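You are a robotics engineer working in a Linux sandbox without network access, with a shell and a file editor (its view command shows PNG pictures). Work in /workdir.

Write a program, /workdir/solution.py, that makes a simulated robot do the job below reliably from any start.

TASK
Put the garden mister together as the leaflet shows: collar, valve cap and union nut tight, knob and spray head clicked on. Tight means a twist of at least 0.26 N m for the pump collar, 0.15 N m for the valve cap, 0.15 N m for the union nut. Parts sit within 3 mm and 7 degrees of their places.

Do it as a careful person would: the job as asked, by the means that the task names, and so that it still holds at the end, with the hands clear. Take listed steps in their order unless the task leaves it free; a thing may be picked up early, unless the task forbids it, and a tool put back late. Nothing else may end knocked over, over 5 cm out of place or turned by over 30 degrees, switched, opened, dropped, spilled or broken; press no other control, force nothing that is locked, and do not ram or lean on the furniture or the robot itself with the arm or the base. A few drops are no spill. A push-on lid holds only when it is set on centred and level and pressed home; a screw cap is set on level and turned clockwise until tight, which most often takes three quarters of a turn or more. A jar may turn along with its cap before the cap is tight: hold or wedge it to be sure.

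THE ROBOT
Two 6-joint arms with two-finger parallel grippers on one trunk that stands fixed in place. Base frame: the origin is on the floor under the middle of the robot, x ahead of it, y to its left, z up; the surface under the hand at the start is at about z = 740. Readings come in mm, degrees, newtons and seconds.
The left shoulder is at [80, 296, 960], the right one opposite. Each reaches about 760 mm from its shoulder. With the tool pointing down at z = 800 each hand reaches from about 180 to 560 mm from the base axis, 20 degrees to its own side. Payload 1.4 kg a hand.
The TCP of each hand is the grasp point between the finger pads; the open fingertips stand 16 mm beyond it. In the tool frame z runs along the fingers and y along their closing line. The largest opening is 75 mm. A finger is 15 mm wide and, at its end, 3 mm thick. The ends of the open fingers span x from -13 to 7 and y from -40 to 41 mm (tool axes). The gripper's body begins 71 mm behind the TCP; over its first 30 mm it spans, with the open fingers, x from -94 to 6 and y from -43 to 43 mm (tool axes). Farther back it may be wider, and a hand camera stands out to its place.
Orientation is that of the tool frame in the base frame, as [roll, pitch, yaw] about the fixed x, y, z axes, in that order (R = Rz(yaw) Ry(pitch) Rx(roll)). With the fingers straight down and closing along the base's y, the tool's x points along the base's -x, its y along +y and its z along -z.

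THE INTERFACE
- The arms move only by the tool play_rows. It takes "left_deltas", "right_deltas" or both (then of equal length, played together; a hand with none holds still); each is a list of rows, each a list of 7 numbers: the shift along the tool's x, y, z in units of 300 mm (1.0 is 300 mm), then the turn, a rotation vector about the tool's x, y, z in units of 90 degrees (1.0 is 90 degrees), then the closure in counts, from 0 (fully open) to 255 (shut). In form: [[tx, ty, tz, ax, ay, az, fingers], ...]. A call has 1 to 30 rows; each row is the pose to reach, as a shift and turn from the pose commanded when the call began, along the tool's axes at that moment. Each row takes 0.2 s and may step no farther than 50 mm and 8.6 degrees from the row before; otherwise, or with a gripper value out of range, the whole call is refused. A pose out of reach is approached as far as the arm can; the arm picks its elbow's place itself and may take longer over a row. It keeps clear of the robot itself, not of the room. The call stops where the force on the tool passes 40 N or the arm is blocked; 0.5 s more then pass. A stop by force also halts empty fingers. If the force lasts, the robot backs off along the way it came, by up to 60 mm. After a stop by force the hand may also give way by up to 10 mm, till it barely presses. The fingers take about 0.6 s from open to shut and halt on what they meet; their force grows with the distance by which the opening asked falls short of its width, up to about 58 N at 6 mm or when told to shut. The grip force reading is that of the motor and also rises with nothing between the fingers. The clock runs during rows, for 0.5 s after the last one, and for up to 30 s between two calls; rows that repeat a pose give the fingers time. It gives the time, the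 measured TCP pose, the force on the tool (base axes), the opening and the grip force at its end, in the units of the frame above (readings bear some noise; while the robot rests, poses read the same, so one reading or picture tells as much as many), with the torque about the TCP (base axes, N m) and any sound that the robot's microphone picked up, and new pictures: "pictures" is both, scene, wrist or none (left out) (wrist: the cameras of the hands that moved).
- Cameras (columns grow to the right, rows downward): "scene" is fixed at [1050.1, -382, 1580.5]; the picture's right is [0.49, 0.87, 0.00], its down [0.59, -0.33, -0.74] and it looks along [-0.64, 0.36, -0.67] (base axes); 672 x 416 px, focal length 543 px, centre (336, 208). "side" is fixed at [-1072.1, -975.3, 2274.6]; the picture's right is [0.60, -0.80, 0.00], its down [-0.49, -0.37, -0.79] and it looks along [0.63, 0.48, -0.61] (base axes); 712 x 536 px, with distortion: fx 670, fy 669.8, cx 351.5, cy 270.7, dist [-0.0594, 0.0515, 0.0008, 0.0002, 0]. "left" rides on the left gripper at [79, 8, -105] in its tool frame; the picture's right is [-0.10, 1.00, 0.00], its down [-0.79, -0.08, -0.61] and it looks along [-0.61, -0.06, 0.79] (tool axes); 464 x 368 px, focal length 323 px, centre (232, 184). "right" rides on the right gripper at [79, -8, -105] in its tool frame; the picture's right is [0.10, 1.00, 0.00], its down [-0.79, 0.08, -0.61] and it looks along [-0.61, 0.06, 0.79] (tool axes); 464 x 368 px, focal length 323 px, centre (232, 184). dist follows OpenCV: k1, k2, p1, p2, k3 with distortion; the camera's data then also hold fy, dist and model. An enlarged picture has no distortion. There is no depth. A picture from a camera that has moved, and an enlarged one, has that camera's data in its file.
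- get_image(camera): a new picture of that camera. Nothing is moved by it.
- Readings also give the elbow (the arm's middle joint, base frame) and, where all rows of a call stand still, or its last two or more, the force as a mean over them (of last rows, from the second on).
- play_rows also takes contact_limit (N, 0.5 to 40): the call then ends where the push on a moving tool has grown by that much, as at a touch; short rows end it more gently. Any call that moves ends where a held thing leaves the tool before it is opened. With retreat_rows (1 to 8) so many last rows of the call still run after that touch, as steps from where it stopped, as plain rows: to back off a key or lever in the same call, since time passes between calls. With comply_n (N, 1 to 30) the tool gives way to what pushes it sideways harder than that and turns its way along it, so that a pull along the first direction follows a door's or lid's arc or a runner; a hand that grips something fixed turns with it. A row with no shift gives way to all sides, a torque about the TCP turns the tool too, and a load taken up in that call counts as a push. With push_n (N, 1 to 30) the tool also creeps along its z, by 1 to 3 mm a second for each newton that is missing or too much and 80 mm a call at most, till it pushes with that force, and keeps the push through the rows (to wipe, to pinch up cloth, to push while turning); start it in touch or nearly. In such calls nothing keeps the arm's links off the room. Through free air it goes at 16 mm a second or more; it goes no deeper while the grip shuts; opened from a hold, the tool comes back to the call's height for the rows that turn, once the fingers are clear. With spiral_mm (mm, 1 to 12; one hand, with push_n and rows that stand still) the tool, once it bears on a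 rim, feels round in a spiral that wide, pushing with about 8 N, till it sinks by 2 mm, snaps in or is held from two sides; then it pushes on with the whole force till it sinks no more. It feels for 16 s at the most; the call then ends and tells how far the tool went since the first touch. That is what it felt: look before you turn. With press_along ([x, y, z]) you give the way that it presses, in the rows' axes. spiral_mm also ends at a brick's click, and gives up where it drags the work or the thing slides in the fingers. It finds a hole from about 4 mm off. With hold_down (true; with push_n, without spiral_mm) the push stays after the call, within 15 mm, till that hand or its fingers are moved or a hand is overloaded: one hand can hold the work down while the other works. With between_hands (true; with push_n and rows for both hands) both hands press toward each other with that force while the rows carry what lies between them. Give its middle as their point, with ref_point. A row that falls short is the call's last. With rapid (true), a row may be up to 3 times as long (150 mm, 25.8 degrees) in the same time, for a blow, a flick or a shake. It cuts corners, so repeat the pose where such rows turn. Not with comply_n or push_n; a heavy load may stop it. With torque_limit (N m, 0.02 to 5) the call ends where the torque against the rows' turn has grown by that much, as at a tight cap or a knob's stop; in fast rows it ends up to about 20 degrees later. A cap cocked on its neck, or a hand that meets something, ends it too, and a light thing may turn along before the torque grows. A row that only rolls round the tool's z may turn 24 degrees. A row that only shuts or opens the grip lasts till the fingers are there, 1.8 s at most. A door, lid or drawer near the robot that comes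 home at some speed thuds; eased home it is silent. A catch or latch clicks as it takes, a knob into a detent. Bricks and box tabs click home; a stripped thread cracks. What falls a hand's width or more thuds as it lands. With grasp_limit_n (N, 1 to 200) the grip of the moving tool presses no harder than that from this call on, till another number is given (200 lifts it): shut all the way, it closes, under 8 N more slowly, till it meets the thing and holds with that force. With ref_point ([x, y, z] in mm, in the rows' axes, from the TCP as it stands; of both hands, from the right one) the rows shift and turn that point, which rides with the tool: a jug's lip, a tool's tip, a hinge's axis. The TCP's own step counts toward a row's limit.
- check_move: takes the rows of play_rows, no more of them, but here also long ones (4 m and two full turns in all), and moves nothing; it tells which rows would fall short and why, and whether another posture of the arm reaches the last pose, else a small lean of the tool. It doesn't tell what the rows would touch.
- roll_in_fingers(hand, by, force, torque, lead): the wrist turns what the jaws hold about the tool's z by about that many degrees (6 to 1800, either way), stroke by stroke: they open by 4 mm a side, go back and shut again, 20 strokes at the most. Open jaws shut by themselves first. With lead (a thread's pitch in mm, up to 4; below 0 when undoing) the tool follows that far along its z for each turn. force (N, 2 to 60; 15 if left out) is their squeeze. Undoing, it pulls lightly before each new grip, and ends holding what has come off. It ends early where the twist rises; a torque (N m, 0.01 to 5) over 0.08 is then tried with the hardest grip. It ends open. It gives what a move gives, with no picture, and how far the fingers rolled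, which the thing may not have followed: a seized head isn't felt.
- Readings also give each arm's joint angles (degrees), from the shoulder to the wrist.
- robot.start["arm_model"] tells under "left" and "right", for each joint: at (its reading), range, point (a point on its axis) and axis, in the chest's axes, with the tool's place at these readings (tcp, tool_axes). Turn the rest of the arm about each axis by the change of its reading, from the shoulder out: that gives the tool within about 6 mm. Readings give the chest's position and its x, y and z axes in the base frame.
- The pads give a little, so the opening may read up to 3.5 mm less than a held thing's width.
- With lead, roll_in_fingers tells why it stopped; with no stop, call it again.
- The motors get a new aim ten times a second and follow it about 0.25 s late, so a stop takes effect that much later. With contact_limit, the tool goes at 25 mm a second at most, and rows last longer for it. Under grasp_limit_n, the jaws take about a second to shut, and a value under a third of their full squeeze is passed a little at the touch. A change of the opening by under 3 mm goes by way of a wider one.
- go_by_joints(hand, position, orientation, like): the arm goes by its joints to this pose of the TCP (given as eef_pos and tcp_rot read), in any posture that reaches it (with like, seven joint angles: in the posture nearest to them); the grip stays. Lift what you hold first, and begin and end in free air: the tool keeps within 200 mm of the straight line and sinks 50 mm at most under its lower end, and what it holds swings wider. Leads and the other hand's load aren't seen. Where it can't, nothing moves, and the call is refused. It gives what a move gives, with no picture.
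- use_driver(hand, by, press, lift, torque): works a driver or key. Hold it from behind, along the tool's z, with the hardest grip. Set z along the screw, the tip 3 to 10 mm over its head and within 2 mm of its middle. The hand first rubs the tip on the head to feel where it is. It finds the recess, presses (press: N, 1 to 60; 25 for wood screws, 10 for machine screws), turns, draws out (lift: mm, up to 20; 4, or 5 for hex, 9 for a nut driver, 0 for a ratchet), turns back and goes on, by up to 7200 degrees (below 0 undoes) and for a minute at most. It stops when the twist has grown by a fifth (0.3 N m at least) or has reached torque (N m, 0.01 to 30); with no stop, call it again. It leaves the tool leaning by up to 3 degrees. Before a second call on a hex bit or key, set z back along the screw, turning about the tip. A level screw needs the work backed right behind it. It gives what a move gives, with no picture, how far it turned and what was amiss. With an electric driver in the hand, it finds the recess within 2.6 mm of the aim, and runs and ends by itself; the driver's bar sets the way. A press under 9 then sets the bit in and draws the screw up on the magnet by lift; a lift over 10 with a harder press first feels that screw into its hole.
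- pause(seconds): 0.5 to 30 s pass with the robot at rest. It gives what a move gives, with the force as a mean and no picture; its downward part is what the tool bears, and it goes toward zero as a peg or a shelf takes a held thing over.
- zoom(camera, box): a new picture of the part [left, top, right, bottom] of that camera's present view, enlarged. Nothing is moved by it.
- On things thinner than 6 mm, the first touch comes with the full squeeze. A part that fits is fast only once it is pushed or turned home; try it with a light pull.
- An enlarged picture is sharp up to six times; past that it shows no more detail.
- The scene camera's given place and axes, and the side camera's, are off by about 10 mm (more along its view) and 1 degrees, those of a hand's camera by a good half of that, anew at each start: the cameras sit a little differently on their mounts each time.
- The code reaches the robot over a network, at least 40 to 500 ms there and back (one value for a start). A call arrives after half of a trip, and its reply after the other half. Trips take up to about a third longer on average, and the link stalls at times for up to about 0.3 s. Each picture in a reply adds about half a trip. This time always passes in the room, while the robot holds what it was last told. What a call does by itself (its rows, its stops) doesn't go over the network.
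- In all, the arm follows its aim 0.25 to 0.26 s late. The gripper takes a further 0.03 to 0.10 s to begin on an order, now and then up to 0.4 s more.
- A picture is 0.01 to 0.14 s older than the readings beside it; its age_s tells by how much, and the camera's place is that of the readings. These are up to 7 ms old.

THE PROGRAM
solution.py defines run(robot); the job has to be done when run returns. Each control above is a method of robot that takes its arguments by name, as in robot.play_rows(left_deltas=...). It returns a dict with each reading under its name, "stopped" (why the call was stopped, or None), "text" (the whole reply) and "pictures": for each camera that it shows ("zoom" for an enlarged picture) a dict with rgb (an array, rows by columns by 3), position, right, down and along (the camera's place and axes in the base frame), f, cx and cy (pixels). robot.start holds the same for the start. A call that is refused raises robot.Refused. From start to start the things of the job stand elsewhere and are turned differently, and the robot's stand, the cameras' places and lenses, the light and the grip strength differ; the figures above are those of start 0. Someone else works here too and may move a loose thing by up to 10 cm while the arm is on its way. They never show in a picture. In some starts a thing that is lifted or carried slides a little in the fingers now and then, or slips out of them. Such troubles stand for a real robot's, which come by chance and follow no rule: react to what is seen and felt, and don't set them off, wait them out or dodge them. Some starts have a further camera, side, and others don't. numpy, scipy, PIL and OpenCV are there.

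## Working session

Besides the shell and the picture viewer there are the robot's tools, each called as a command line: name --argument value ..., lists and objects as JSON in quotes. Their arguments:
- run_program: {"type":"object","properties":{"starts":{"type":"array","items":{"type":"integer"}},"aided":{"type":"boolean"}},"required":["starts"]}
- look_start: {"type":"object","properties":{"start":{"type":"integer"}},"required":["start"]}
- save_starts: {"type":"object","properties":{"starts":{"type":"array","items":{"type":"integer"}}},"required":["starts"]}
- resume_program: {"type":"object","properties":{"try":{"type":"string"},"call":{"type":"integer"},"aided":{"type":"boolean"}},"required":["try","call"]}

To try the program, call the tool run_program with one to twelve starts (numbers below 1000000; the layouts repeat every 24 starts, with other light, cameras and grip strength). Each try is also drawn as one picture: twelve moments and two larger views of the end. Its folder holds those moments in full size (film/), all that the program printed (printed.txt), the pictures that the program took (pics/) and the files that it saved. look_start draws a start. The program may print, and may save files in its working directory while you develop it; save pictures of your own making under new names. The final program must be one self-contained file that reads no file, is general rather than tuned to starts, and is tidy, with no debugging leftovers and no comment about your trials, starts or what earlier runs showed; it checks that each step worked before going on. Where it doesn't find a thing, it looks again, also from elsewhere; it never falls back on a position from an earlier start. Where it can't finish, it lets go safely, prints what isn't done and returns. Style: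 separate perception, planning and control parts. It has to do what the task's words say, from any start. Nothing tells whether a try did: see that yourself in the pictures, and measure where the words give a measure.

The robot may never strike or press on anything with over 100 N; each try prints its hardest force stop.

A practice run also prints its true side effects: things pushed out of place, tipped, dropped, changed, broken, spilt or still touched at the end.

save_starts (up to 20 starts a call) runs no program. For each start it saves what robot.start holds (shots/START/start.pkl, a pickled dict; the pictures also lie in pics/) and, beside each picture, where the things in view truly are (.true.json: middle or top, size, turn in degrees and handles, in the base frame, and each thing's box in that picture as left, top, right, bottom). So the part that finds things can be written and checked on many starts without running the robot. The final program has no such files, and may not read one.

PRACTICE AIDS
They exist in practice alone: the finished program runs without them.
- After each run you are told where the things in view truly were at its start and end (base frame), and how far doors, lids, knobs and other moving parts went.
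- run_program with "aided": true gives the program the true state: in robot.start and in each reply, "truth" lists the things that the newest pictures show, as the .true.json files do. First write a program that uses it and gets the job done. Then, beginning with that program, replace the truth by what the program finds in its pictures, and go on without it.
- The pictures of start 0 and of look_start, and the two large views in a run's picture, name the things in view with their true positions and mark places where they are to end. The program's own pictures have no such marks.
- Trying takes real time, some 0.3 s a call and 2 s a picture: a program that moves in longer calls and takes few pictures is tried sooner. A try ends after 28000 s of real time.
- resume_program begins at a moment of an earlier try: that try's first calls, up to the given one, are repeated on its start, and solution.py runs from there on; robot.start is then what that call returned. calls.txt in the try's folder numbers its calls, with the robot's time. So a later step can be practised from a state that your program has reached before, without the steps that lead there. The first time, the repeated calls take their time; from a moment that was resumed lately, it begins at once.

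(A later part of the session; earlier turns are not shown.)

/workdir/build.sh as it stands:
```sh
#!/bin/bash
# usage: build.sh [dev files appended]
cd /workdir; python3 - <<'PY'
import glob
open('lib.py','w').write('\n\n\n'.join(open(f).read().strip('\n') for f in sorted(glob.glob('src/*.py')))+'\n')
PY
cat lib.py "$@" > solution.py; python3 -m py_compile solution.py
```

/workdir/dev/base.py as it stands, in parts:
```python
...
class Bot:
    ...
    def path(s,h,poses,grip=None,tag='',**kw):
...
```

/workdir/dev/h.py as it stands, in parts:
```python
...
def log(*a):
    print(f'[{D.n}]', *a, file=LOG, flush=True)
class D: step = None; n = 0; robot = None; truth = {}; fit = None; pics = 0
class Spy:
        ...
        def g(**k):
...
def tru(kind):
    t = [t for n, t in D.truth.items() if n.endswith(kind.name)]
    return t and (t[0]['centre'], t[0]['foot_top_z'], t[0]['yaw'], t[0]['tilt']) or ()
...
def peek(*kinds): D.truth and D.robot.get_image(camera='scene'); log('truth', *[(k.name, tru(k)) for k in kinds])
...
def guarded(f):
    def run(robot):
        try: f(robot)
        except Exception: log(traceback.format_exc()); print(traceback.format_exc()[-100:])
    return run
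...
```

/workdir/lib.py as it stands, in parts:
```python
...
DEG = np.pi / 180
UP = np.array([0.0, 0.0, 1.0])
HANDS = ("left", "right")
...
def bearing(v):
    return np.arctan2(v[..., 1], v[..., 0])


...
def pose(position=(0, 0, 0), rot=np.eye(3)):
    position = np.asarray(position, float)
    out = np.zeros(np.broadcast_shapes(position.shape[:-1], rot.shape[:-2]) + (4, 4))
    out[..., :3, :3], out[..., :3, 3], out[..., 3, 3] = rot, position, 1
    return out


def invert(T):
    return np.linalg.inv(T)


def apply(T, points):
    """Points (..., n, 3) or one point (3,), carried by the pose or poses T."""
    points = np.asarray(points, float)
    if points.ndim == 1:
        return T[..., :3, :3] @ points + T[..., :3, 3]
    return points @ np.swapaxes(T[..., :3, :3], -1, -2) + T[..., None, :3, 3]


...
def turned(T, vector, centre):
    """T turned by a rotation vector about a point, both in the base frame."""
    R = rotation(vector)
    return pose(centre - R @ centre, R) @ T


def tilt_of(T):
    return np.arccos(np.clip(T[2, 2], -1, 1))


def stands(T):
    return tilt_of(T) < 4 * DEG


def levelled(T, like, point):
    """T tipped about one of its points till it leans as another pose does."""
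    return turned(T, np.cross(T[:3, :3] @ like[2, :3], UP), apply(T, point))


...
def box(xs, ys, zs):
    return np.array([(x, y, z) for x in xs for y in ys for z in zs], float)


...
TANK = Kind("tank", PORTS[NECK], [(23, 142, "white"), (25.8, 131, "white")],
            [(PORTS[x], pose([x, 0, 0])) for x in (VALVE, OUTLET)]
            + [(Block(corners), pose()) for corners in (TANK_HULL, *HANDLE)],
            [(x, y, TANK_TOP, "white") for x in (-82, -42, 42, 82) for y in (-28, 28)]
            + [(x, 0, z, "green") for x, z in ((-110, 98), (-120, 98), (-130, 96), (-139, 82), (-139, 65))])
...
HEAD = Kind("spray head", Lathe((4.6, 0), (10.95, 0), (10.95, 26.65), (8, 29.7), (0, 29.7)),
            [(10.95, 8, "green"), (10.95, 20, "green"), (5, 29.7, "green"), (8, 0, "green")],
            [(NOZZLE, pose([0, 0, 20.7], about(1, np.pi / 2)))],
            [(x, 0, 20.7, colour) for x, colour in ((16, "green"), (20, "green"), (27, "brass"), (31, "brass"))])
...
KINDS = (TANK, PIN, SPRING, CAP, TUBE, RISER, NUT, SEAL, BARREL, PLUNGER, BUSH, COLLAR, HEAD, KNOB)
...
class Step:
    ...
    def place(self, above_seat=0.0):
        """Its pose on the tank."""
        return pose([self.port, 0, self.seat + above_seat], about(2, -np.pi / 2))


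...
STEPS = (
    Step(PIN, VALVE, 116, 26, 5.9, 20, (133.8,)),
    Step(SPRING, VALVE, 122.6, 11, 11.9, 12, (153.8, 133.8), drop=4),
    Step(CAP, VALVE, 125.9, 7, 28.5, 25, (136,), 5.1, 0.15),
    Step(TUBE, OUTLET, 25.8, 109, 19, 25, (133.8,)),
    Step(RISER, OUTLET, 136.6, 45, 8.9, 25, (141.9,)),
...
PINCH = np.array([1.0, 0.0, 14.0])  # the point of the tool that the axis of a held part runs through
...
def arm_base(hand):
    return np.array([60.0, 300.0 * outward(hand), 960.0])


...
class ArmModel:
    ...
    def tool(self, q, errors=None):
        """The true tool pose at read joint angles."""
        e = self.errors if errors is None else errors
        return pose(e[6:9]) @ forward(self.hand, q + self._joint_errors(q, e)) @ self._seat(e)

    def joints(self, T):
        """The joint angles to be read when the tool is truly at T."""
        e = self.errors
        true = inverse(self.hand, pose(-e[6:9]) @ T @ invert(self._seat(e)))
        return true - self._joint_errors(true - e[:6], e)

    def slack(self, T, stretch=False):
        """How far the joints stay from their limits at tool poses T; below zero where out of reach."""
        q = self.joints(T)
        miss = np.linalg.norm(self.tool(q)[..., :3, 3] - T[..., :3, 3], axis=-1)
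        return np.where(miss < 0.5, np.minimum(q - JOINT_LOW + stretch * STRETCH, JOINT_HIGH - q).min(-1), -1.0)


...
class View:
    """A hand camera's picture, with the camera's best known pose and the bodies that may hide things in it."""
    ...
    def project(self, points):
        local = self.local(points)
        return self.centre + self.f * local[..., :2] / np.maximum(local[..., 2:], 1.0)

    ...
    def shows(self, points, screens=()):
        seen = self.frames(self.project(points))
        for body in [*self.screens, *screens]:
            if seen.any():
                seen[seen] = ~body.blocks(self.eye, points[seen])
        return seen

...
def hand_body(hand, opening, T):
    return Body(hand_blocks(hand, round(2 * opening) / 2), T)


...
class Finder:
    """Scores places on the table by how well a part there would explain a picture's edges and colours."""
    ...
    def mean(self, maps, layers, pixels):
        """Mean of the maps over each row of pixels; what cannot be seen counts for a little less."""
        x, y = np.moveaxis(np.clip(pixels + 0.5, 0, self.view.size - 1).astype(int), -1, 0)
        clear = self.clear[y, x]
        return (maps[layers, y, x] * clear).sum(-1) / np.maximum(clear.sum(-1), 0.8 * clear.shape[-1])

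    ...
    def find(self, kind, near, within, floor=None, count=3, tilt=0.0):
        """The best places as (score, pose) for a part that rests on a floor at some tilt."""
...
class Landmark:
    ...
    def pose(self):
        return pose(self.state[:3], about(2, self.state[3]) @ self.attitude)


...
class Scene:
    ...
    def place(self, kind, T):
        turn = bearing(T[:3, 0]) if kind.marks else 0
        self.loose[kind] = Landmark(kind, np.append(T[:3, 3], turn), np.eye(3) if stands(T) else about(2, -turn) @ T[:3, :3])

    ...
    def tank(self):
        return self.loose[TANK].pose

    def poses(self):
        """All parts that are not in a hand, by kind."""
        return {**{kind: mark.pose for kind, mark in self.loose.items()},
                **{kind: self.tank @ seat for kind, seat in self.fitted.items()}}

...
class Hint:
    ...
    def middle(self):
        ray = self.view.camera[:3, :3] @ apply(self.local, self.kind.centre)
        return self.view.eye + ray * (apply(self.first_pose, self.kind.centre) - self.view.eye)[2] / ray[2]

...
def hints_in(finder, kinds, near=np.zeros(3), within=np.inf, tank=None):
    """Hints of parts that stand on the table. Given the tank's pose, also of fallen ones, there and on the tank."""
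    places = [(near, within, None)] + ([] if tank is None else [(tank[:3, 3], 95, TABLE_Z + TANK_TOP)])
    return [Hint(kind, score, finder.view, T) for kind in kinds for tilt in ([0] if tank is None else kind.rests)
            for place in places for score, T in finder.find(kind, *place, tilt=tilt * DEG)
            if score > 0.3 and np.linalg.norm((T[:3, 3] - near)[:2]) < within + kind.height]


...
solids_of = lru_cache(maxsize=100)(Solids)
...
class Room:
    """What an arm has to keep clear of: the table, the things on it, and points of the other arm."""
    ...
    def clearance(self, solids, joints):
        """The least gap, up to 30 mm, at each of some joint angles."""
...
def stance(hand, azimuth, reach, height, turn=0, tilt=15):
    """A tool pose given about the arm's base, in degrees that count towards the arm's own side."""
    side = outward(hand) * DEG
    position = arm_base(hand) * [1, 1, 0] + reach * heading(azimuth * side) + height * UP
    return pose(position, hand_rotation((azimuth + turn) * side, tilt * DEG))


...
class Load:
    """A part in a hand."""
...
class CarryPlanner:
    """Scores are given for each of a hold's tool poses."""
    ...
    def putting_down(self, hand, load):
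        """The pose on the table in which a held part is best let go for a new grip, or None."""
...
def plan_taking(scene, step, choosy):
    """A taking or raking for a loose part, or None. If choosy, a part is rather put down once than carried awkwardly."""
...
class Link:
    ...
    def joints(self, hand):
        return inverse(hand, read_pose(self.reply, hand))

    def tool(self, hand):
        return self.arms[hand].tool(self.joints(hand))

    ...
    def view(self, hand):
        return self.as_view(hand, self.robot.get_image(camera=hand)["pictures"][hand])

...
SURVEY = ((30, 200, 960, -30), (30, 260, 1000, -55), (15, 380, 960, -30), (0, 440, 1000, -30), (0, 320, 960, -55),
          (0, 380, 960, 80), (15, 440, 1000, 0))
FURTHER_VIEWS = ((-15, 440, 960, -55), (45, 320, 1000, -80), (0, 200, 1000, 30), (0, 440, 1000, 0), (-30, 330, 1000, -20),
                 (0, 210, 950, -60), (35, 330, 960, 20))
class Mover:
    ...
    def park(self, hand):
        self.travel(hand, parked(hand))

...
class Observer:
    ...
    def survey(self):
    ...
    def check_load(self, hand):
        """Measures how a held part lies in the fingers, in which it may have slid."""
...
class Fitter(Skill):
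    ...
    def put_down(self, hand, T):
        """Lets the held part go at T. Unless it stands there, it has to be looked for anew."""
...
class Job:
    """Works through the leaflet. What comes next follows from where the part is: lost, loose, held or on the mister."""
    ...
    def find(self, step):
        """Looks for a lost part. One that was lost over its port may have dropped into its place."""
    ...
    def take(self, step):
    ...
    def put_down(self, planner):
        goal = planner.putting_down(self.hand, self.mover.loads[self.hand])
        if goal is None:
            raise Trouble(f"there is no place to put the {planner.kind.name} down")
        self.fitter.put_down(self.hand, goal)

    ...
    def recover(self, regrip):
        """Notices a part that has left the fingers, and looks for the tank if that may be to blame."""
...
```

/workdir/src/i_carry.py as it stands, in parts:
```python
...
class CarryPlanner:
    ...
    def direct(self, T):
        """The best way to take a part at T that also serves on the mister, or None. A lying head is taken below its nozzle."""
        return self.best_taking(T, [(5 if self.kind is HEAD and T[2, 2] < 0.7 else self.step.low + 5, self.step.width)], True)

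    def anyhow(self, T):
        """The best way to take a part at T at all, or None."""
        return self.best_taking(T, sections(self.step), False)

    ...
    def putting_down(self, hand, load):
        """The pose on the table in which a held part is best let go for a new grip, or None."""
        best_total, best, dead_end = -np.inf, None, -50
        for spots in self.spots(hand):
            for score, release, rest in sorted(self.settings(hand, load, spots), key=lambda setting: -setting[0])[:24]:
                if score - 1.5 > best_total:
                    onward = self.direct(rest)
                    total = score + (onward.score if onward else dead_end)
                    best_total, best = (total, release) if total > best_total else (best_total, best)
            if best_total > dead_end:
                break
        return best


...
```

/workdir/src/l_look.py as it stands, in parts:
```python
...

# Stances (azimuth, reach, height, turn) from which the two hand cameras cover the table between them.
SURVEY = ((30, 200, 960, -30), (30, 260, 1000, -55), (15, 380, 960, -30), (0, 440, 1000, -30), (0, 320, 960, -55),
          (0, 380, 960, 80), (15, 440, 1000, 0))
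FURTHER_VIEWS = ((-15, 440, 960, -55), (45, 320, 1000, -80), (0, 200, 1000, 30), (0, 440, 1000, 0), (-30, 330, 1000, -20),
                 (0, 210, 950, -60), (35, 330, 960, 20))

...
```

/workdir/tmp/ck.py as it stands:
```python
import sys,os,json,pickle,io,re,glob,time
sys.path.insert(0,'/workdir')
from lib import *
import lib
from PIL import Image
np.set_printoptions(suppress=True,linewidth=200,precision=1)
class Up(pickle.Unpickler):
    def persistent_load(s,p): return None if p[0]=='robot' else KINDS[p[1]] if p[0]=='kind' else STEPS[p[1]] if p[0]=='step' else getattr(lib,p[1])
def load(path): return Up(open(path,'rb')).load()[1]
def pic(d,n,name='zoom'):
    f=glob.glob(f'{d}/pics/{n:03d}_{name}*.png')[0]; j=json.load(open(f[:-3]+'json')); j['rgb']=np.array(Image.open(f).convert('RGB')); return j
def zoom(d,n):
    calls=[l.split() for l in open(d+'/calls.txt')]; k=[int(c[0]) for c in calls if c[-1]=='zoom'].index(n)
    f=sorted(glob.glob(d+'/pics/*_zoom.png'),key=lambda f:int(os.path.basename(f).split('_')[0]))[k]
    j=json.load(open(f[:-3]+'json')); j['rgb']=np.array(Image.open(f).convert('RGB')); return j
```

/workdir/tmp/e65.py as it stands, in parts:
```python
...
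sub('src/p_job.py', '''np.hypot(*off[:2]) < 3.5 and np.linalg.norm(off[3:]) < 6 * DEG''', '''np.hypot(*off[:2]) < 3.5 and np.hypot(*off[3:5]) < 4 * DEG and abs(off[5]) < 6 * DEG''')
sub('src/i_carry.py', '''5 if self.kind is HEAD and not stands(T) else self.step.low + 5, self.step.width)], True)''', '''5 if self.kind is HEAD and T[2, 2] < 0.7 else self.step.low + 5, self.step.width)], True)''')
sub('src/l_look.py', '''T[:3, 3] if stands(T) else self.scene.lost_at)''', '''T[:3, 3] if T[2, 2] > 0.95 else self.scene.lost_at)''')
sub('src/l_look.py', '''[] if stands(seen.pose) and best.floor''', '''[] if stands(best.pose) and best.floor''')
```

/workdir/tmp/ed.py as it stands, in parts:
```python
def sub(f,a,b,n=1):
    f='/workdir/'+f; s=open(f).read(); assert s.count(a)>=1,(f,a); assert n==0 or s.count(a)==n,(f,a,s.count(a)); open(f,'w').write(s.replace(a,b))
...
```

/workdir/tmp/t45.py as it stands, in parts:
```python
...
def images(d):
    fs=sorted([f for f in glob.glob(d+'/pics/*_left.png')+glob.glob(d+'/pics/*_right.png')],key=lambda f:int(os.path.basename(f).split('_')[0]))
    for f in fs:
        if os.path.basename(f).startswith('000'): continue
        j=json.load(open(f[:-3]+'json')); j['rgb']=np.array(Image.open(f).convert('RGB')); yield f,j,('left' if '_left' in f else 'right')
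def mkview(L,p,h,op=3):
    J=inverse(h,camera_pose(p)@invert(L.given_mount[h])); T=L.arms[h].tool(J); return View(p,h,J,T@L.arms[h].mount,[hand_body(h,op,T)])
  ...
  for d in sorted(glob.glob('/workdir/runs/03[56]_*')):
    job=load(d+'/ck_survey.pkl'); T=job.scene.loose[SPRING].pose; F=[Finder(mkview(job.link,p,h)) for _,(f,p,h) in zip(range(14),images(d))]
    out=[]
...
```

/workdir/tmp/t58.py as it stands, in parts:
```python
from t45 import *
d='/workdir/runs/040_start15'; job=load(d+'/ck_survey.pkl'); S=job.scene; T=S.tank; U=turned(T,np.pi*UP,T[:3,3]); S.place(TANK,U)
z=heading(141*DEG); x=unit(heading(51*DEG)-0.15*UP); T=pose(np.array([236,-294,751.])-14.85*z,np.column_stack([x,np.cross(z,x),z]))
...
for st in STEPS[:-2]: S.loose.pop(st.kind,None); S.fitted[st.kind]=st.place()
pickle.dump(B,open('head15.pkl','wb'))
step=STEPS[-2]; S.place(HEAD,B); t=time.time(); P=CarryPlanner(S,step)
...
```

```bash
cd /workdir && cat src/g_room.py src/h_grasp.py | head -230
```

```text
# ======================================================================================
# Planning: clearance and routes
# ======================================================================================

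LINK_RADIUS = 45.0
TRUNK = np.concatenate([box([x], np.arange(-450, 451, 15), np.arange(low, high, 15)) for x, low, high in
                        ((162, TABLE_Z, 905), (125, 905, 1020))])
SOCKETS = ((100, 70, 10, 31), (10, 70, 10, 11), (-20, -46, 13, 11))  # x, y, radius and height, on the tray of the dip tube


class Solids:
    """A hand, with what it holds, as convex pieces in the tool frame. The fingertips may come closest to things."""

    def __init__(self, hand, opening, load=None):
        pieces = hand_pieces(hand, opening)
        margins = [0, 0, 2, 2] + [5] * (len(pieces) - 4)
        if load is not None:
            pieces, margins = pieces + [load], margins + [0]
        blocks = [Block(piece, margin) for piece, margin in zip(pieces, margins)]
        self.hand, self.corners = hand, np.concatenate(pieces)
        self.drops = np.repeat(margins, [len(piece) for piece in pieces]) + np.where(np.arange(len(self.corners)) < 16, -30, 0)
        self.planes = np.concatenate([block.planes for block in blocks])
        self.starts = np.cumsum([0] + [len(block.planes) for block in blocks[:-1]])
        self.bounds = self.corners.min(0) - 40, self.corners.max(0) + 40

    def lowest(self, T):
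        """How low the hand reaches at tool poses, leaving its fingertips aside."""
        return (apply(T, self.corners)[..., 2] - self.drops).min(-1)

    def fingertips(self, T):
        return apply(T, self.corners[:16])[..., 2].min(-1)

    def gap(self, points):
        points = points[((points > self.bounds[0]) & (points < self.bounds[1])).all(1)]
        if not len(points):
            return np.inf
        return np.maximum.reduceat(points @ self.planes[:, :3].T + self.planes[:, 3], self.starts, axis=1).min()


solids_of = lru_cache(maxsize=100)(Solids)


def load_corners(kind, grip):
    """Corners of a prism around a held part, in the tool frame."""
    ring = 1.08 * kind.radius * heading(np.arange(8) * np.pi / 4)
    return apply(grip, np.concatenate([ring, ring + kind.height * UP, [m[:3] for m in kind.marks] or ring]))


@lru_cache(maxsize=None)
def hand_cloud(hand, opening):
    pieces = hand_pieces(hand, opening)
    return np.concatenate(pieces + [thinned(np.concatenate([Block(piece).surface(10) for piece in pieces]), 14)])


def arm_cloud(arm, q, opening):
    """Points all over an arm and its hand."""
    bones = skeleton(arm.hand, q)
    balls = np.concatenate([np.linspace(a, b, 8) for a, b in zip(bones[:-1], bones[1:])])
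    around = LINK_RADIUS * unit(box(*[(-1, 1e-3, 1)] * 3))
    return np.concatenate([(balls[:, None] + around).reshape(-1, 3), apply(arm.tool(q), hand_cloud(arm.hand, round(opening)))])


def furniture_cloud(scene):
    points = [TRUNK]
    outline = box((-0.5, 0.5), (-0.5, 0.5), (0,))[[0, 1, 3, 2, 0]]
    for tray in scene.trays:
        for inset, z in ((0, TRAY_RIM_Z), (8, TRAY_RIM_Z), (0, TRAY_Z + 3), (8, TRAY_Z + 3)):
            corners = outline * np.append(TRAY_SIZE - inset, 0) + (z - TABLE_Z) * UP
            points += [apply(tray, np.linspace(a, b, 80)) for a, b in zip(corners[:-1], corners[1:])]
    if scene.leaflet is not None:
        points.append(apply(scene.leaflet, thinned(LEAFLET.surface(8), 12)))
    for x, y, radius, height in SOCKETS:
        points.append(apply(scene.socket_tray, Lathe((radius, 0), (radius, height), (4, height)).surface(5) + [x, y, 4]))
    return np.concatenate(points)


class Room:
    """What an arm has to keep clear of: the table, the things on it, and points of the other arm."""

    def __init__(self, scene, without=(), other_arm=np.zeros((0, 3)), arm_margin=None):
        parts = [apply(T, kind.cloud) for kind, T in scene.poses().items() if kind not in without]
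        self.scene, self.arms, self.other_arm, self.arm_margin = scene, scene.arms, other_arm, arm_margin or scene.arm_margin
        self.points = np.concatenate([furniture_cloud(scene)] + parts)
        self.tall = self.points[(self.points[:, 2] > 800) & (self.points[:, 0] > 170)][::3]

    def clearance(self, solids, joints):
        """The least gap, up to 30 mm, at each of some joint angles."""
        joints = np.atleast_2d(joints)
        poses, gaps = self.arms[solids.hand].tool(joints), []
        for T, bones in zip(poses, skeleton(solids.hand, joints)):
            local, gap = invert(T), solids.lowest(T) - TRAY_Z
            for points, tall, margin in ((self.points, self.tall, 0), (self.other_arm, self.other_arm, self.arm_margin)):
                gap = min(gap, solids.gap(apply(local, points)) - margin)
                for a, b in zip(bones[1:-1], bones[2:]) if len(tall) else ():
                    nearest = a + np.clip((tall - a) @ (b - a) / ((b - a) @ (b - a)), 0, 1)[:, None] * (b - a)
                    gap = min(gap, np.sqrt(((tall - nearest) ** 2).sum(1).min()) - LINK_RADIUS - margin)
            gaps.append(min(gap, 30))
        return np.array(gaps)


def stance(hand, azimuth, reach, height, turn=0, tilt=15):
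    """A tool pose given about the arm's base, in degrees that count towards the arm's own side."""
    side = outward(hand) * DEG
    position = arm_base(hand) * [1, 1, 0] + reach * heading(azimuth * side) + height * UP
    return pose(position, hand_rotation((azimuth + turn) * side, tilt * DEG))


def parked(hand):
    return inverse(hand, stance(hand, 35, 280, 1040))


def plan_route(room, solids, start, goal, loaded):
    """Stops on a way by the joints. The gap it keeps grows with the distance from either end.

    A load is carried over the table and no higher than need be.
    """
    arm = room.arms[solids.hand]
    ends, end_gaps = arm.tool(np.array([start, goal]))[:, :3, 3], room.clearance(solids, [start, goal])

    def free(stops):
        for a, b in zip(stops[:-1], stops[1:]):
            joints = np.linspace(a, b, int(abs(b - a).max() / (1.5 * DEG)) + 2)
            away = np.linalg.norm(arm.tool(joints)[:, None, :3, 3] - ends, axis=-1)
            needed = np.minimum((np.minimum(end_gaps, 8) + 0.15 * away).min(1), 18) - 1.5
            if any((room.clearance(solids, joints[k::4]) < needed[k::4]).any() for k in range(min(4, len(joints)))):
                return False
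        return True

    def raised(q, fraction):
        return q + fraction * (inverse(solids.hand, stance(solids.hand, 0, 300, 1090)) - q) * [0, 1, 1, 1, 1, 0]

    def lifted(q, height):
        T = shifted(arm.tool(q), height * UP)
        return [arm.joints(T)] if height and arm.slack(T, stretch=True) > 0 else []

    def detour(stops):
        joints = np.concatenate([np.linspace(a, b, 10) for a, b in zip([start, *stops], [*stops, goal])])
        points = arm.tool(joints)[:, :3, 3]
        return (np.linalg.norm(np.diff(joints, axis=0), axis=1).sum() / DEG + points[:, 2].max()
                + 5 * np.maximum(room.scene.overhang(points) + 20, 0).max())

    rng, climb = np.random.default_rng(0), ends[1, 2] - ends[0, 2]
    routes = [[]] + [lifted(start, max(climb, 0) + a) + lifted(goal, max(-climb, 0) + b)
                     for a, b in ((0, 0), (40, 0), (0, 40), (40, 40), (90, 90))]
    routes += [[raised(start, a), raised(goal, b)] for a, b in sorted(
        ((a, b) for a in (0, 0.2, 0.4, 0.7, 1) for b in (0, 0.2, 0.4, 0.7, 1) if a + b), key=sum)]
    routes += [[np.clip(raised(q, rng.random()) + rng.normal(0, 12 * DEG, 6), JOINT_LOW + 0.1, JOINT_HIGH - 0.1)
                for q in (start, goal)] for _ in range(80)]
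    if loaded:
        routes += [[np.clip(raised(start + t * (goal - start), 0.4 * rng.random()) + rng.normal(0, 9 * DEG, 6), JOINT_LOW + 0.1,
                            JOINT_HIGH - 0.1) for t in (0.2, 0.8)] for _ in range(120)]
        routes.sort(key=detour)
    for stops in routes:
        if free([start, *stops, goal]):
            return [*stops, goal]
    raise Trouble("there is no free way for the arm")


# ======================================================================================
# Planning: grasps, screwing strokes and viewpoints
# ======================================================================================
# A hand takes a part across its axis. Its tilt to that axis stays the same from pick to place; its yaw is free.

FINGERTIP = np.array([[7.0, 0, 16.3], [-4.0, 0, 16.3]])
TILTS = np.arange(0, 61, 5) * DEG
YAWS = np.arange(-175, 180, 5) * DEG
BACK_OFF = 70.0
PINNING_FORCE, SCREWING_FORCE = 15.0, 4.0
HANDLE_BAR, HANDLE_WIDTH = np.array([-136.0, 0, 62]), 16.0


def grasp_poses(foot, low, yaws, tilt, aside=0.0):
    """Tool poses whose fingers reach down to `low` above a part's foot, with its axis `aside` along the closing line."""
    R = hand_rotation(yaws, tilt)
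    drop = -((FINGERTIP - PINCH) @ hand_rotation(0.0, tilt)[2]).min()
    return pose(foot + (low + drop) * UP - R @ (PINCH + [0, aside, 0]), R)


def backed(T, way=BACK_OFF):
    return T @ pose([0, 0, -way])


def stack_top(scene, step):
    """The height of the highest thing at a step's port."""
    return scene.top_ring(step.port)[0, 2] - 0.5


def hovering_height(scene, step):
    """The height above the floor at which a part's foot is clear of the mister."""
    return TABLE_Z + stack_top(scene, step) + 25


def ease(room, solids, paths, least_gap=1.5, stretch=False):
    """How well each path of tool poses (n, k, 4, 4) can be followed: 0 at best, minus infinity if not at all."""
    arm = room.arms[solids.hand]
    slack, scores = arm.slack(paths, stretch).min(1), np.full(len(paths), -np.inf)
    for i in np.flatnonzero((slack > 1 * DEG) & (solids.lowest(paths).min(1) > TRAY_Z + least_gap)):
        joints = arm.joints(paths[i])
        gap = room.clearance(solids, joints[0]).min()
        gap = min(gap, room.clearance(solids, joints[1:]).min(initial=30)) if gap > least_gap else gap
        if gap > least_gap:
            scores[i] = -4 * ramp(gap, 9, 0) ** 2 - 2 * ramp(slack[i], 25 * DEG, 0) ** 2 - 0.3 * joints[0, 4] ** 2
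    return scores


@dataclass
class Holding:
    """How a hand keeps the tank from turning: it grips the handle, or its shut fingers pin the top down.

    The tool's pose is given in the tank's axes.
    """

    hand: str
    tool: np.ndarray
    grips: bool
    score: float

    @property
    def opening(self):
        return 2.2 * HANDLE_WIDTH if self.grips else 0

    def way(self, tank):
        """Tool poses by which the hand comes and goes, the nearest first."""
        if self.grips:
            return np.array([backed(tank @ self.tool, way) for way in (0, 20, 50)])
        return shifted(tank @ self.tool, np.outer([6, 20, 50], UP))


@dataclass
class Stroke:
```

```bash
cd /workdir/tmp && export OMP_NUM_THREADS=1 && cat > t59.py <<'E'
from t45 import *
d='/workdir/runs/040_start15'; job=load(d+'/ck_survey.pkl'); S=job.scene; T=S.tank; U=turned(T,np.pi*UP,T[:3,3]); S.place(TANK,U)
B=pickle.load(open('head15.pkl','rb'))
for st in STEPS[:-2]: S.loose.pop(st.kind,None); S.fitted[st.kind]=st.place()
step=STEPS[-2]; print(bearing(S.tank[:3,0])/DEG)
for i in range(4):
    S.place(HEAD,B); t=time.time(); g=plan_taking(S,step,False)
    print(g and (g.hand,round(g.score,1),g.final,round(np.arccos(-g.tool[2,2])/DEG),g.opening,apply(g.tool,PINCH),S.arms[g.hand].joints(B@g.tool)/DEG),round(time.time()-t),flush=True)
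    if not g or g.final: break
    del S.loose[HEAD]; R=CarryPlanner(S,step).putting_down(g.hand,Load(HEAD,invert(g.tool),g.width,False)); print('  down',R is not None and (R[:3,3],tilt_of(R)/DEG,R[:3,0],R[:3,2]),round(time.time()-t))
    if R is None: break
    B=levelled(R,pose(),np.zeros(3)) if tilt_of(R)<12*DEG else R
E
python3 t59.py
```

```text
139.5224074894165
('right', np.float64(-18.4), False, 106, np.float64(30.9), array([0.4, 1.4, 4. ]), array([-16.7,  25.8, 136.8,  27.6,   7.7, -23.5])) 4
  down (array([ 334.3, -263.8,  755. ]), np.float64(90.0), array([ 0.2,  0.9, -0.3]), array([-1. ,  0.3,  0. ])) 11
('right', np.float64(-10.9), False, 70, np.float64(37.9), array([0. , 0.8, 4. ]), array([ 19.7,  21.8, 135.5,  12.1, -26.7, -31.8])) 3
  down (array([ 454.8, -338.7,  755. ]), np.float64(90.0), array([-0.1,  1. ,  0. ]), array([-1. , -0.1,  0. ])) 9
('right', np.float64(-7.6), False, 45, np.float64(37.9), array([-0.2, -0.9,  4. ]), array([-13.1,  28.6, 139.6, -32.4,  16.3,   4.7])) 2
  down (array([ 379.2, -424.8,  747.6]), np.float64(18.999999999999993), array([ 1. , -0. , -0.1]), array([0.1, 0.3, 0.9])) 10
('right', np.float64(-0.8), True, 34, 38, array([ 0.3, -0.2, 15.8]), array([ -5.8,  22.7, 144.5, -23.3, -32.6, -11. ])) 1
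```

```bash
cd /workdir/tmp && export OMP_NUM_THREADS=1 && python3 - <<'E'
from ed import sub
sub('src/i_carry.py','''                    onward = self.direct(rest)
                    total = score + (onward.score if onward else dead_end)
''','''                    onward = self.direct(rest) or best_total < dead_end and self.anyhow(rest)
                    total = score + (onward.score + (0 if onward.final else dead_end) if onward else 2 * dead_end)
''')
E
cd .. && ./build.sh dev/h.py && cd tmp && (python3 t59.py > t59.out 2>&1 &) ; cat > t60.py <<'E'
from t45 import *
d='/workdir/runs/040_start15'; job=load(d+'/ck_survey.pkl'); S=job.scene; T=S.tank; U=turned(T,np.pi*UP,T[:3,3]); S.place(TANK,U)
B=pickle.load(open('head15.pkl','rb')); c=apply(B,HEAD.centre)
for f,p,h in list(images(d))[:42]:
    F=Finder(mkview(job.link,p,h)); v=F.view; vis=v.shows(apply(B,HEAD.cloud)).mean()
    if vis<0.3: continue
    A=hints_in(F,[HEAD],tank=U); H=[x for x in A if np.linalg.norm(x.middle[:2]-c[:2])<45]
    print(os.path.basename(f),round(vis,2),v.project(c[None])[0],[(round(float(x.score),2),round(tilt_of(x.pose)/DEG),round(bearing(x.pose[:3,2])/DEG),round(np.linalg.norm(x.middle-c))) for x in H], round(np.linalg.norm(F.view.eye-B[:3,3])),[round(float(x.score),2) for x in A if x not in H],flush=True)
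E
python3 t60.py; cat t59.out
```

```text
003_right.png 0.39 [337.   -7.5] [(0.45, 180, 0, 11)] 327 [0.45, 0.41, 0.3]
016_left.png 0.88 [  8.7 233.7] [(0.48, 0, 123, 25), (0.61, 90, -13, 27), (0.35, 90, -148, 19), (0.55, 180, 0, 42)] 769 [0.48, 0.45]
081_left.png 1.0 [ 25.1 228.4] [(0.51, 0, 90, 36), (0.46, 0, 90, 14), (0.59, 90, 154, 10), (0.47, 90, 0, 26), (0.58, 180, 0, 39), (0.42, 180, 0, 14)] 701 []
097_right.png 1.0 [423.1  71.1] [(0.52, 0, 0, 9), (0.41, 90, 0, 19), (0.34, 90, 174, 3), (0.46, 180, 0, 16)] 434 []
111_left.png 1.0 [ 17.  178.7] [(0.51, 0, 0, 26), (0.44, 0, 0, 6), (0.44, 90, -13, 27), (0.42, 90, -32, 18), (0.41, 90, 135, 5), (0.55, 180, 0, 30), (0.44, 180, 0, 7)] 631 []
122_left.png 1.0 [ 94.2 265.5] [(0.51, 0, 0, 43), (0.58, 180, 0, 44)] 764 [0.45, 0.34]
168_left.png 0.83 [  7.6 246.7] [(0.49, 0, 0, 22), (0.61, 90, -13, 19), (0.39, 90, -129, 7), (0.57, 180, 0, 38)] 768 [0.53, 0.4]
139.5224074894165
('right', np.float64(-18.4), False, 106, np.float64(30.9), array([0.4, 1.4, 4. ]), array([-16.7,  25.8, 136.8,  27.6,   7.7, -23.5])) 4
```

```bash
cd /workdir/tmp && export OMP_NUM_THREADS=1 && cat > t61.py <<'E'
from t45 import *
d='/workdir/runs/040_start15'; job=load(d+'/ck_survey.pkl'); S=job.scene; L=job.link
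p0=next(images(d))[1]
xs,ys=np.arange(200,841,20),np.arange(-700,701,25)
G=box(xs,ys,[755.])
def cover(place,far=420):
    out=np.zeros(len(G),bool)
    for h in HANDS:
        T=stance(h,*place)
        if S.arms[h].slack(T)<3*DEG: return None
        J=S.arms[h].joints(T); v=View(p0,h,J,T@S.arms[h].mount,[hand_body(h,3,T)])
        ok=np.linalg.norm(G-v.eye,axis=1)<far
        for dd in ((15,0,0),(-15,0,0),(0,15,0),(0,-15,0),(0,0,20)): ok&=v.shows(G+dd)
        out|=ok
    return out
def show(c):
    for x,row in zip(xs,c.reshape(len(xs),-1)): print(x,''.join('.' if n==0 else str(min(n,9)) for n in row))
if __name__=='__main__':
    a=sum(cover(p).astype(int) for p in SURVEY); b=sum(cover(p).astype(int) for p in FURTHER_VIEWS); show(a); print(); show(a+b)
    want=(G[:,0]<290)&(abs(G[:,1])<560)&(a+b<2); best=[]
    R=Room(S)
    for pl in product((-45,-30,-15,0,15,30,45,60),(130,160,200,260,320),(940,980,1020),(-110,-90,-60,-30,0,30,60,90,110),(-10,0,15)):
        c=cover(pl)
        if c is not None: best.append(((c&want).sum(),pl,c))
    for k in range(3):
        best.sort(key=lambda b:-(b[2]&want).sum()); n=0
        for _,pl,c in best:
            g=R.clearance(solids_of('right',3),S.arms['right'].joints(stance('right',*pl)))[0]
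            if g>25:
                print(pl,(c&want).sum(),want.sum(),g,S.arms['right'].joints(stance('right',*pl))/DEG); n+=1
                if n==1: keep=c
                if n>3: break
        want&=~keep
E
python3 t61.py; cat t59.out
```

```text
200 .........................................................
220 .........................................................
240 ..................11..................1..................
260 ..........11....1222.1111........1111122211.111..........
280 ........12222111222111111.......111121222211222111.......
300 .....11112222122222121111.......111121122222222111111....
320 ....111112222322222222111.......111122122223222211111....
340 ....111122223322221221111.......111122112223332211111....
360 ....111122333322222211111.......11111221222333321111.....
380 .....11123333322212111111.......1111111112333333111......
400 ......1133333232111211111........11112111132333322.......
420 ......1133332231122221111........1112222..122332111......
440 .....11122222211122222121........21222222121112211.......
460 ........12211221222222111........112222221222111.........
480 ..........122222222223111........11222222222222..........
500 .........122222322223321.........1123222232222211........
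520 ...111111222222322233221..........1223322322222112211....
540 ....11222333222322332211..........112233233333322222.....
560 .....122223333443432211............11244544333322221.....
580 .....122223333455433111............11133554333222221.....
600 .....12222233334533111..............111344433322211......
620 .......12223343442111................11123333222.........
640 ..........1133331111..................1122221............
660 ...........1122211.......................2211............
680 .............121.........................................
700 .........................................................
720 .........................................................
740 .........................................................
760 .........................................................
780 .........................................................
800 .........................................................
820 .........................................................
840 .........................................................

200 ..............1....111111.......111111....1..............
220 111..........11....1111111...1..1111111...11.........1111
240 1111....11...11...22111111.111..1111112...111..1.....1111
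260 11111...1121111.123312222..111..1222223221212321....11111
280 11111...13344221223222222..111..222232332213444211.111111
300 1111121113444342233232222..111..2222322322344441111221111
320 11112221144445433333332121221221212233233335444311222111.
340 11112222334455333433321121222222211233334334553322222111.
360 11112223334555334444221122222222211234434334544333221111.
380 .1111233444454334343332122222222323333333344344433311111.
400 .111123355443343333433323222222222233433333233454422111..
420 .111223355432233344443223222222223123333111223443332211..
440 ...123334432221223333314322212222412333332211133232221...
460 ..112222233212223333322332221122232233333232222211111....
480 ....1111112322233333232332211112233223333322333111111....
500 ....111112332223333234432211111123333223342223322111.....
520 ...1122223332223332333432111.111113323322322233223311....
540 ....11333444222322333443211...1112323333233334433222.....
560 .....12233433355454332322111.11112222355655444322221.....
580 .....12233444456654422321111.11111232244665444332221.....
600 .....12223344445644223211111..111112222455544432211......
620 .......122344545532222111111..111111122234444222.........
640 ..........11444422221111111....11111..1233321............
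660 ...........1123322...11111.....11111.....2211............
680 .............121.....11111......11111....................
700 .....................1111........111.....................
720 ......................11..........11.....................
740 .........................................................
760 .........................................................
780 .........................................................
800 .........................................................
820 .........................................................
840 .........................................................
(15, 160, 980, 0, -10) 123 172 30 [-13.7  -6.2 113.7  80.7  -3.3  -2.8]
(-15, 160, 980, 30, -10) 122 172 30 [  7.3  -7.4 114.8  80.4   0.3 -23.5]
(-30, 130, 940, 30, 0) 121 172 30 [ 24.5 -22.1 132.1  68.5  -3.5 -26.1]
(-30, 160, 980, 30, -10) 121 172 30 [ 22.3  -7.2 114.6  80.3   0.3 -23.6]
(-30, 200, 980, 30, -10) 45 49 30 [ 23.5   1.4 106.4  79.8   0.5 -24.7]
(-45, 160, 940, 60, -10) 45 49 27.193533105548752 [ 28.9 -10.7 126.6  69.9   3.5 -45. ]
(-45, 200, 940, 60, -10) 45 49 25.3199642948653 [ 31.5  -2.1 119.1  68.6   3.8 -47.6]
(-45, 200, 980, 30, -10) 45 49 30 [ 38.5   1.6 106.2  79.8   0.5 -24.7]
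(30, 160, 980, -30, 0) 4 4 30 [-22.4 -16.6 119.4  75.4  -3.4  20.8]
(30, 200, 980, -30, -10) 4 4 30 [-21.1   0.5 107.3  79.6  -7.   19.3]
(30, 200, 940, -30, -10) 4 4 30 [-21.1   1.8 115.2  70.4  -7.   19.3]
(45, 160, 980, -30, -10) 4 4 29.60608477256433 [-34.8  -8.2 115.4  80.3  -6.8  18. ]
139.5224074894165
('right', np.float64(-18.4), False, 106, np.float64(30.9), array([0.4, 1.4, 4. ]), array([-16.7,  25.8, 136.8,  27.6,   7.7, -23.5])) 4
```

```bash
cd /workdir/tmp && python3 - <<'E'
from ed import sub
sub('src/l_look.py','''# Stances (azimuth, reach, height, turn) from which''','''# Stances (azimuth, reach, height, turn, tilt) from which''')
sub('src/l_look.py','''FURTHER_VIEWS = ((-15, 440, 960, -55), (45, 320, 1000, -80), (0, 200, 1000, 30), (0, 440, 1000, 0), (-30, 330, 1000, -20),
                 (0, 210, 950, -60), (35, 330, 960, 20))''','''FURTHER_VIEWS = ((-15, 440, 960, -55), (45, 320, 1000, -80), (0, 200, 1000, 30), (15, 160, 980, 0, -10), (0, 440, 1000, 0),
                 (-30, 330, 1000, -20), (-30, 200, 980, 30, -10), (0, 210, 950, -60), (35, 330, 960, 20))''')
E
sleep 20; cat t59.out; cat ../dev/x11.py
```

```text
139.5224074894165
('right', np.float64(-18.4), False, 106, np.float64(30.9), array([0.4, 1.4, 4. ]), array([-16.7,  25.8, 136.8,  27.6,   7.7, -23.5])) 4
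  down (array([ 323.8, -274.3,  755. ]), np.float64(90.0), array([ 0.9,  0.2, -0.3]), array([-0.3,  1. ,  0. ])) 59
('left', np.float64(-7.2), False, 40, np.float64(37.9), array([-0.3, -1. ,  4. ]), array([-63.8,  61.6,  73.2,  -5.8,  -7.6,  -9.1])) 3
  down (array([420.9, 336.5, 746.6]), np.float64(14.0), array([ 0.9,  0.5, -0.1]), array([-0.1,  0.2,  1. ])) 7
('left', np.float64(-0.1), False, 16, np.float64(37.9), array([-0. , -0. , 23.7]), array([ 11.9,  29.7, 115.1,  23.6,   0.2,  52.4])) 6
  down (array([ 400., -120.,  740.]), np.float64(0.0), array([ 0.6, -0.8,  0. ]), array([0., 0., 1.])) 11
('right', np.float64(-1.4), True, 35, 38, array([-0. ,  0. , 17.3]), array([ 38.6,  37.3, 108.2,  28.5, -37.9, -84. ])) 0
# handle grip: the neck stands in for a tight collar, then the first three steps
def run(robot):
    global plan_stroke
    job = Job(robot); job.observer.survey(); scene = job.scene; real = plan_stroke
    def fake(scene, step):
        keep = dict(scene.fitted); scene.fitted.update({s.kind: s.place() for s in STEPS[:6]})
        r = real(scene, step); scene.fitted.clear(); scene.fitted.update(keep); log('STROKE', r.hand, round(r.tilt / DEG), round(r.first_yaw / DEG), round(r.last_yaw / DEG)); return r
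    plan_stroke = fake; step = replace(STEPS[10], width=51.6, low=-3.5, twist=0.42, kind=replace(COLLAR, shape=Lathe((0, 0), (1, 0), (1, 1), (0, 1))))
    try:
        job.observer.find_tank(); peek(TANK); scene.fitted[step.kind] = step.place(0.3); job.screwer.screw(step); peek(TANK)
    except Exception: log(traceback.format_exc()[-600:])
    del scene.fitted[step.kind]; plan_stroke = real; job.observer.find_tank()
    for step in STEPS[:3]: job.complete(step)
    peek(PIN, SPRING, CAP, TANK)
run = guarded(run)
```

```bash
cd /workdir && cat > dev/x12.py <<'E'
# survey, then only the awkward parts are taken and put down
def run(robot):
    job = Job(robot); job.observer.survey(); scene = job.scene
    for k in KINDS:
        T = scene.poses().get(k); t = tru(k)
        if T is None: log('POS LOST', k.name, t); continue
        e = apply(T, k.centre)[:2] - t[0][:2] if t else np.zeros(2)
        if np.linalg.norm(e) > 7 or k.marks or not stands(T): log('POS', k.name, e, round(bearing(T[:3, 0]) / DEG), round(tilt_of(T) / DEG), t)
    for step in STEPS:
        if step.kind not in scene.loose: continue
        T = scene.loose[step.kind].pose; r = min(np.linalg.norm((T[:3, 3] - arm_base(h))[:2]) for h in HANDS)
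        if stands(T) and 245 < r < 640: continue
        D.step = step; job.takings = 0; log('SPECIAL', step.kind.name, round(r))
        for attempt in range(4):
            try:
                if attempt: job.recover(False)
                while True:
                    if job.mover.loads[job.hand]: job.observer.check_load(job.hand); job.put_down(CarryPlanner(scene, step))
                    elif step.kind not in scene.loose: job.find(step)
                    elif job.takings and CarryPlanner(scene, step).direct(scene.loose[step.kind].pose): break
                    else: job.take(step)
                peek(step.kind); log('SPECIAL OK', step.kind.name, job.takings); break
            except Trouble: pass
        if any(job.mover.loads.values()): return
    for hand in HANDS: job.mover.park(hand)
run = guarded(run)
E
./build.sh dev/h.py dev/x12.py
```

```text
(no output)
```

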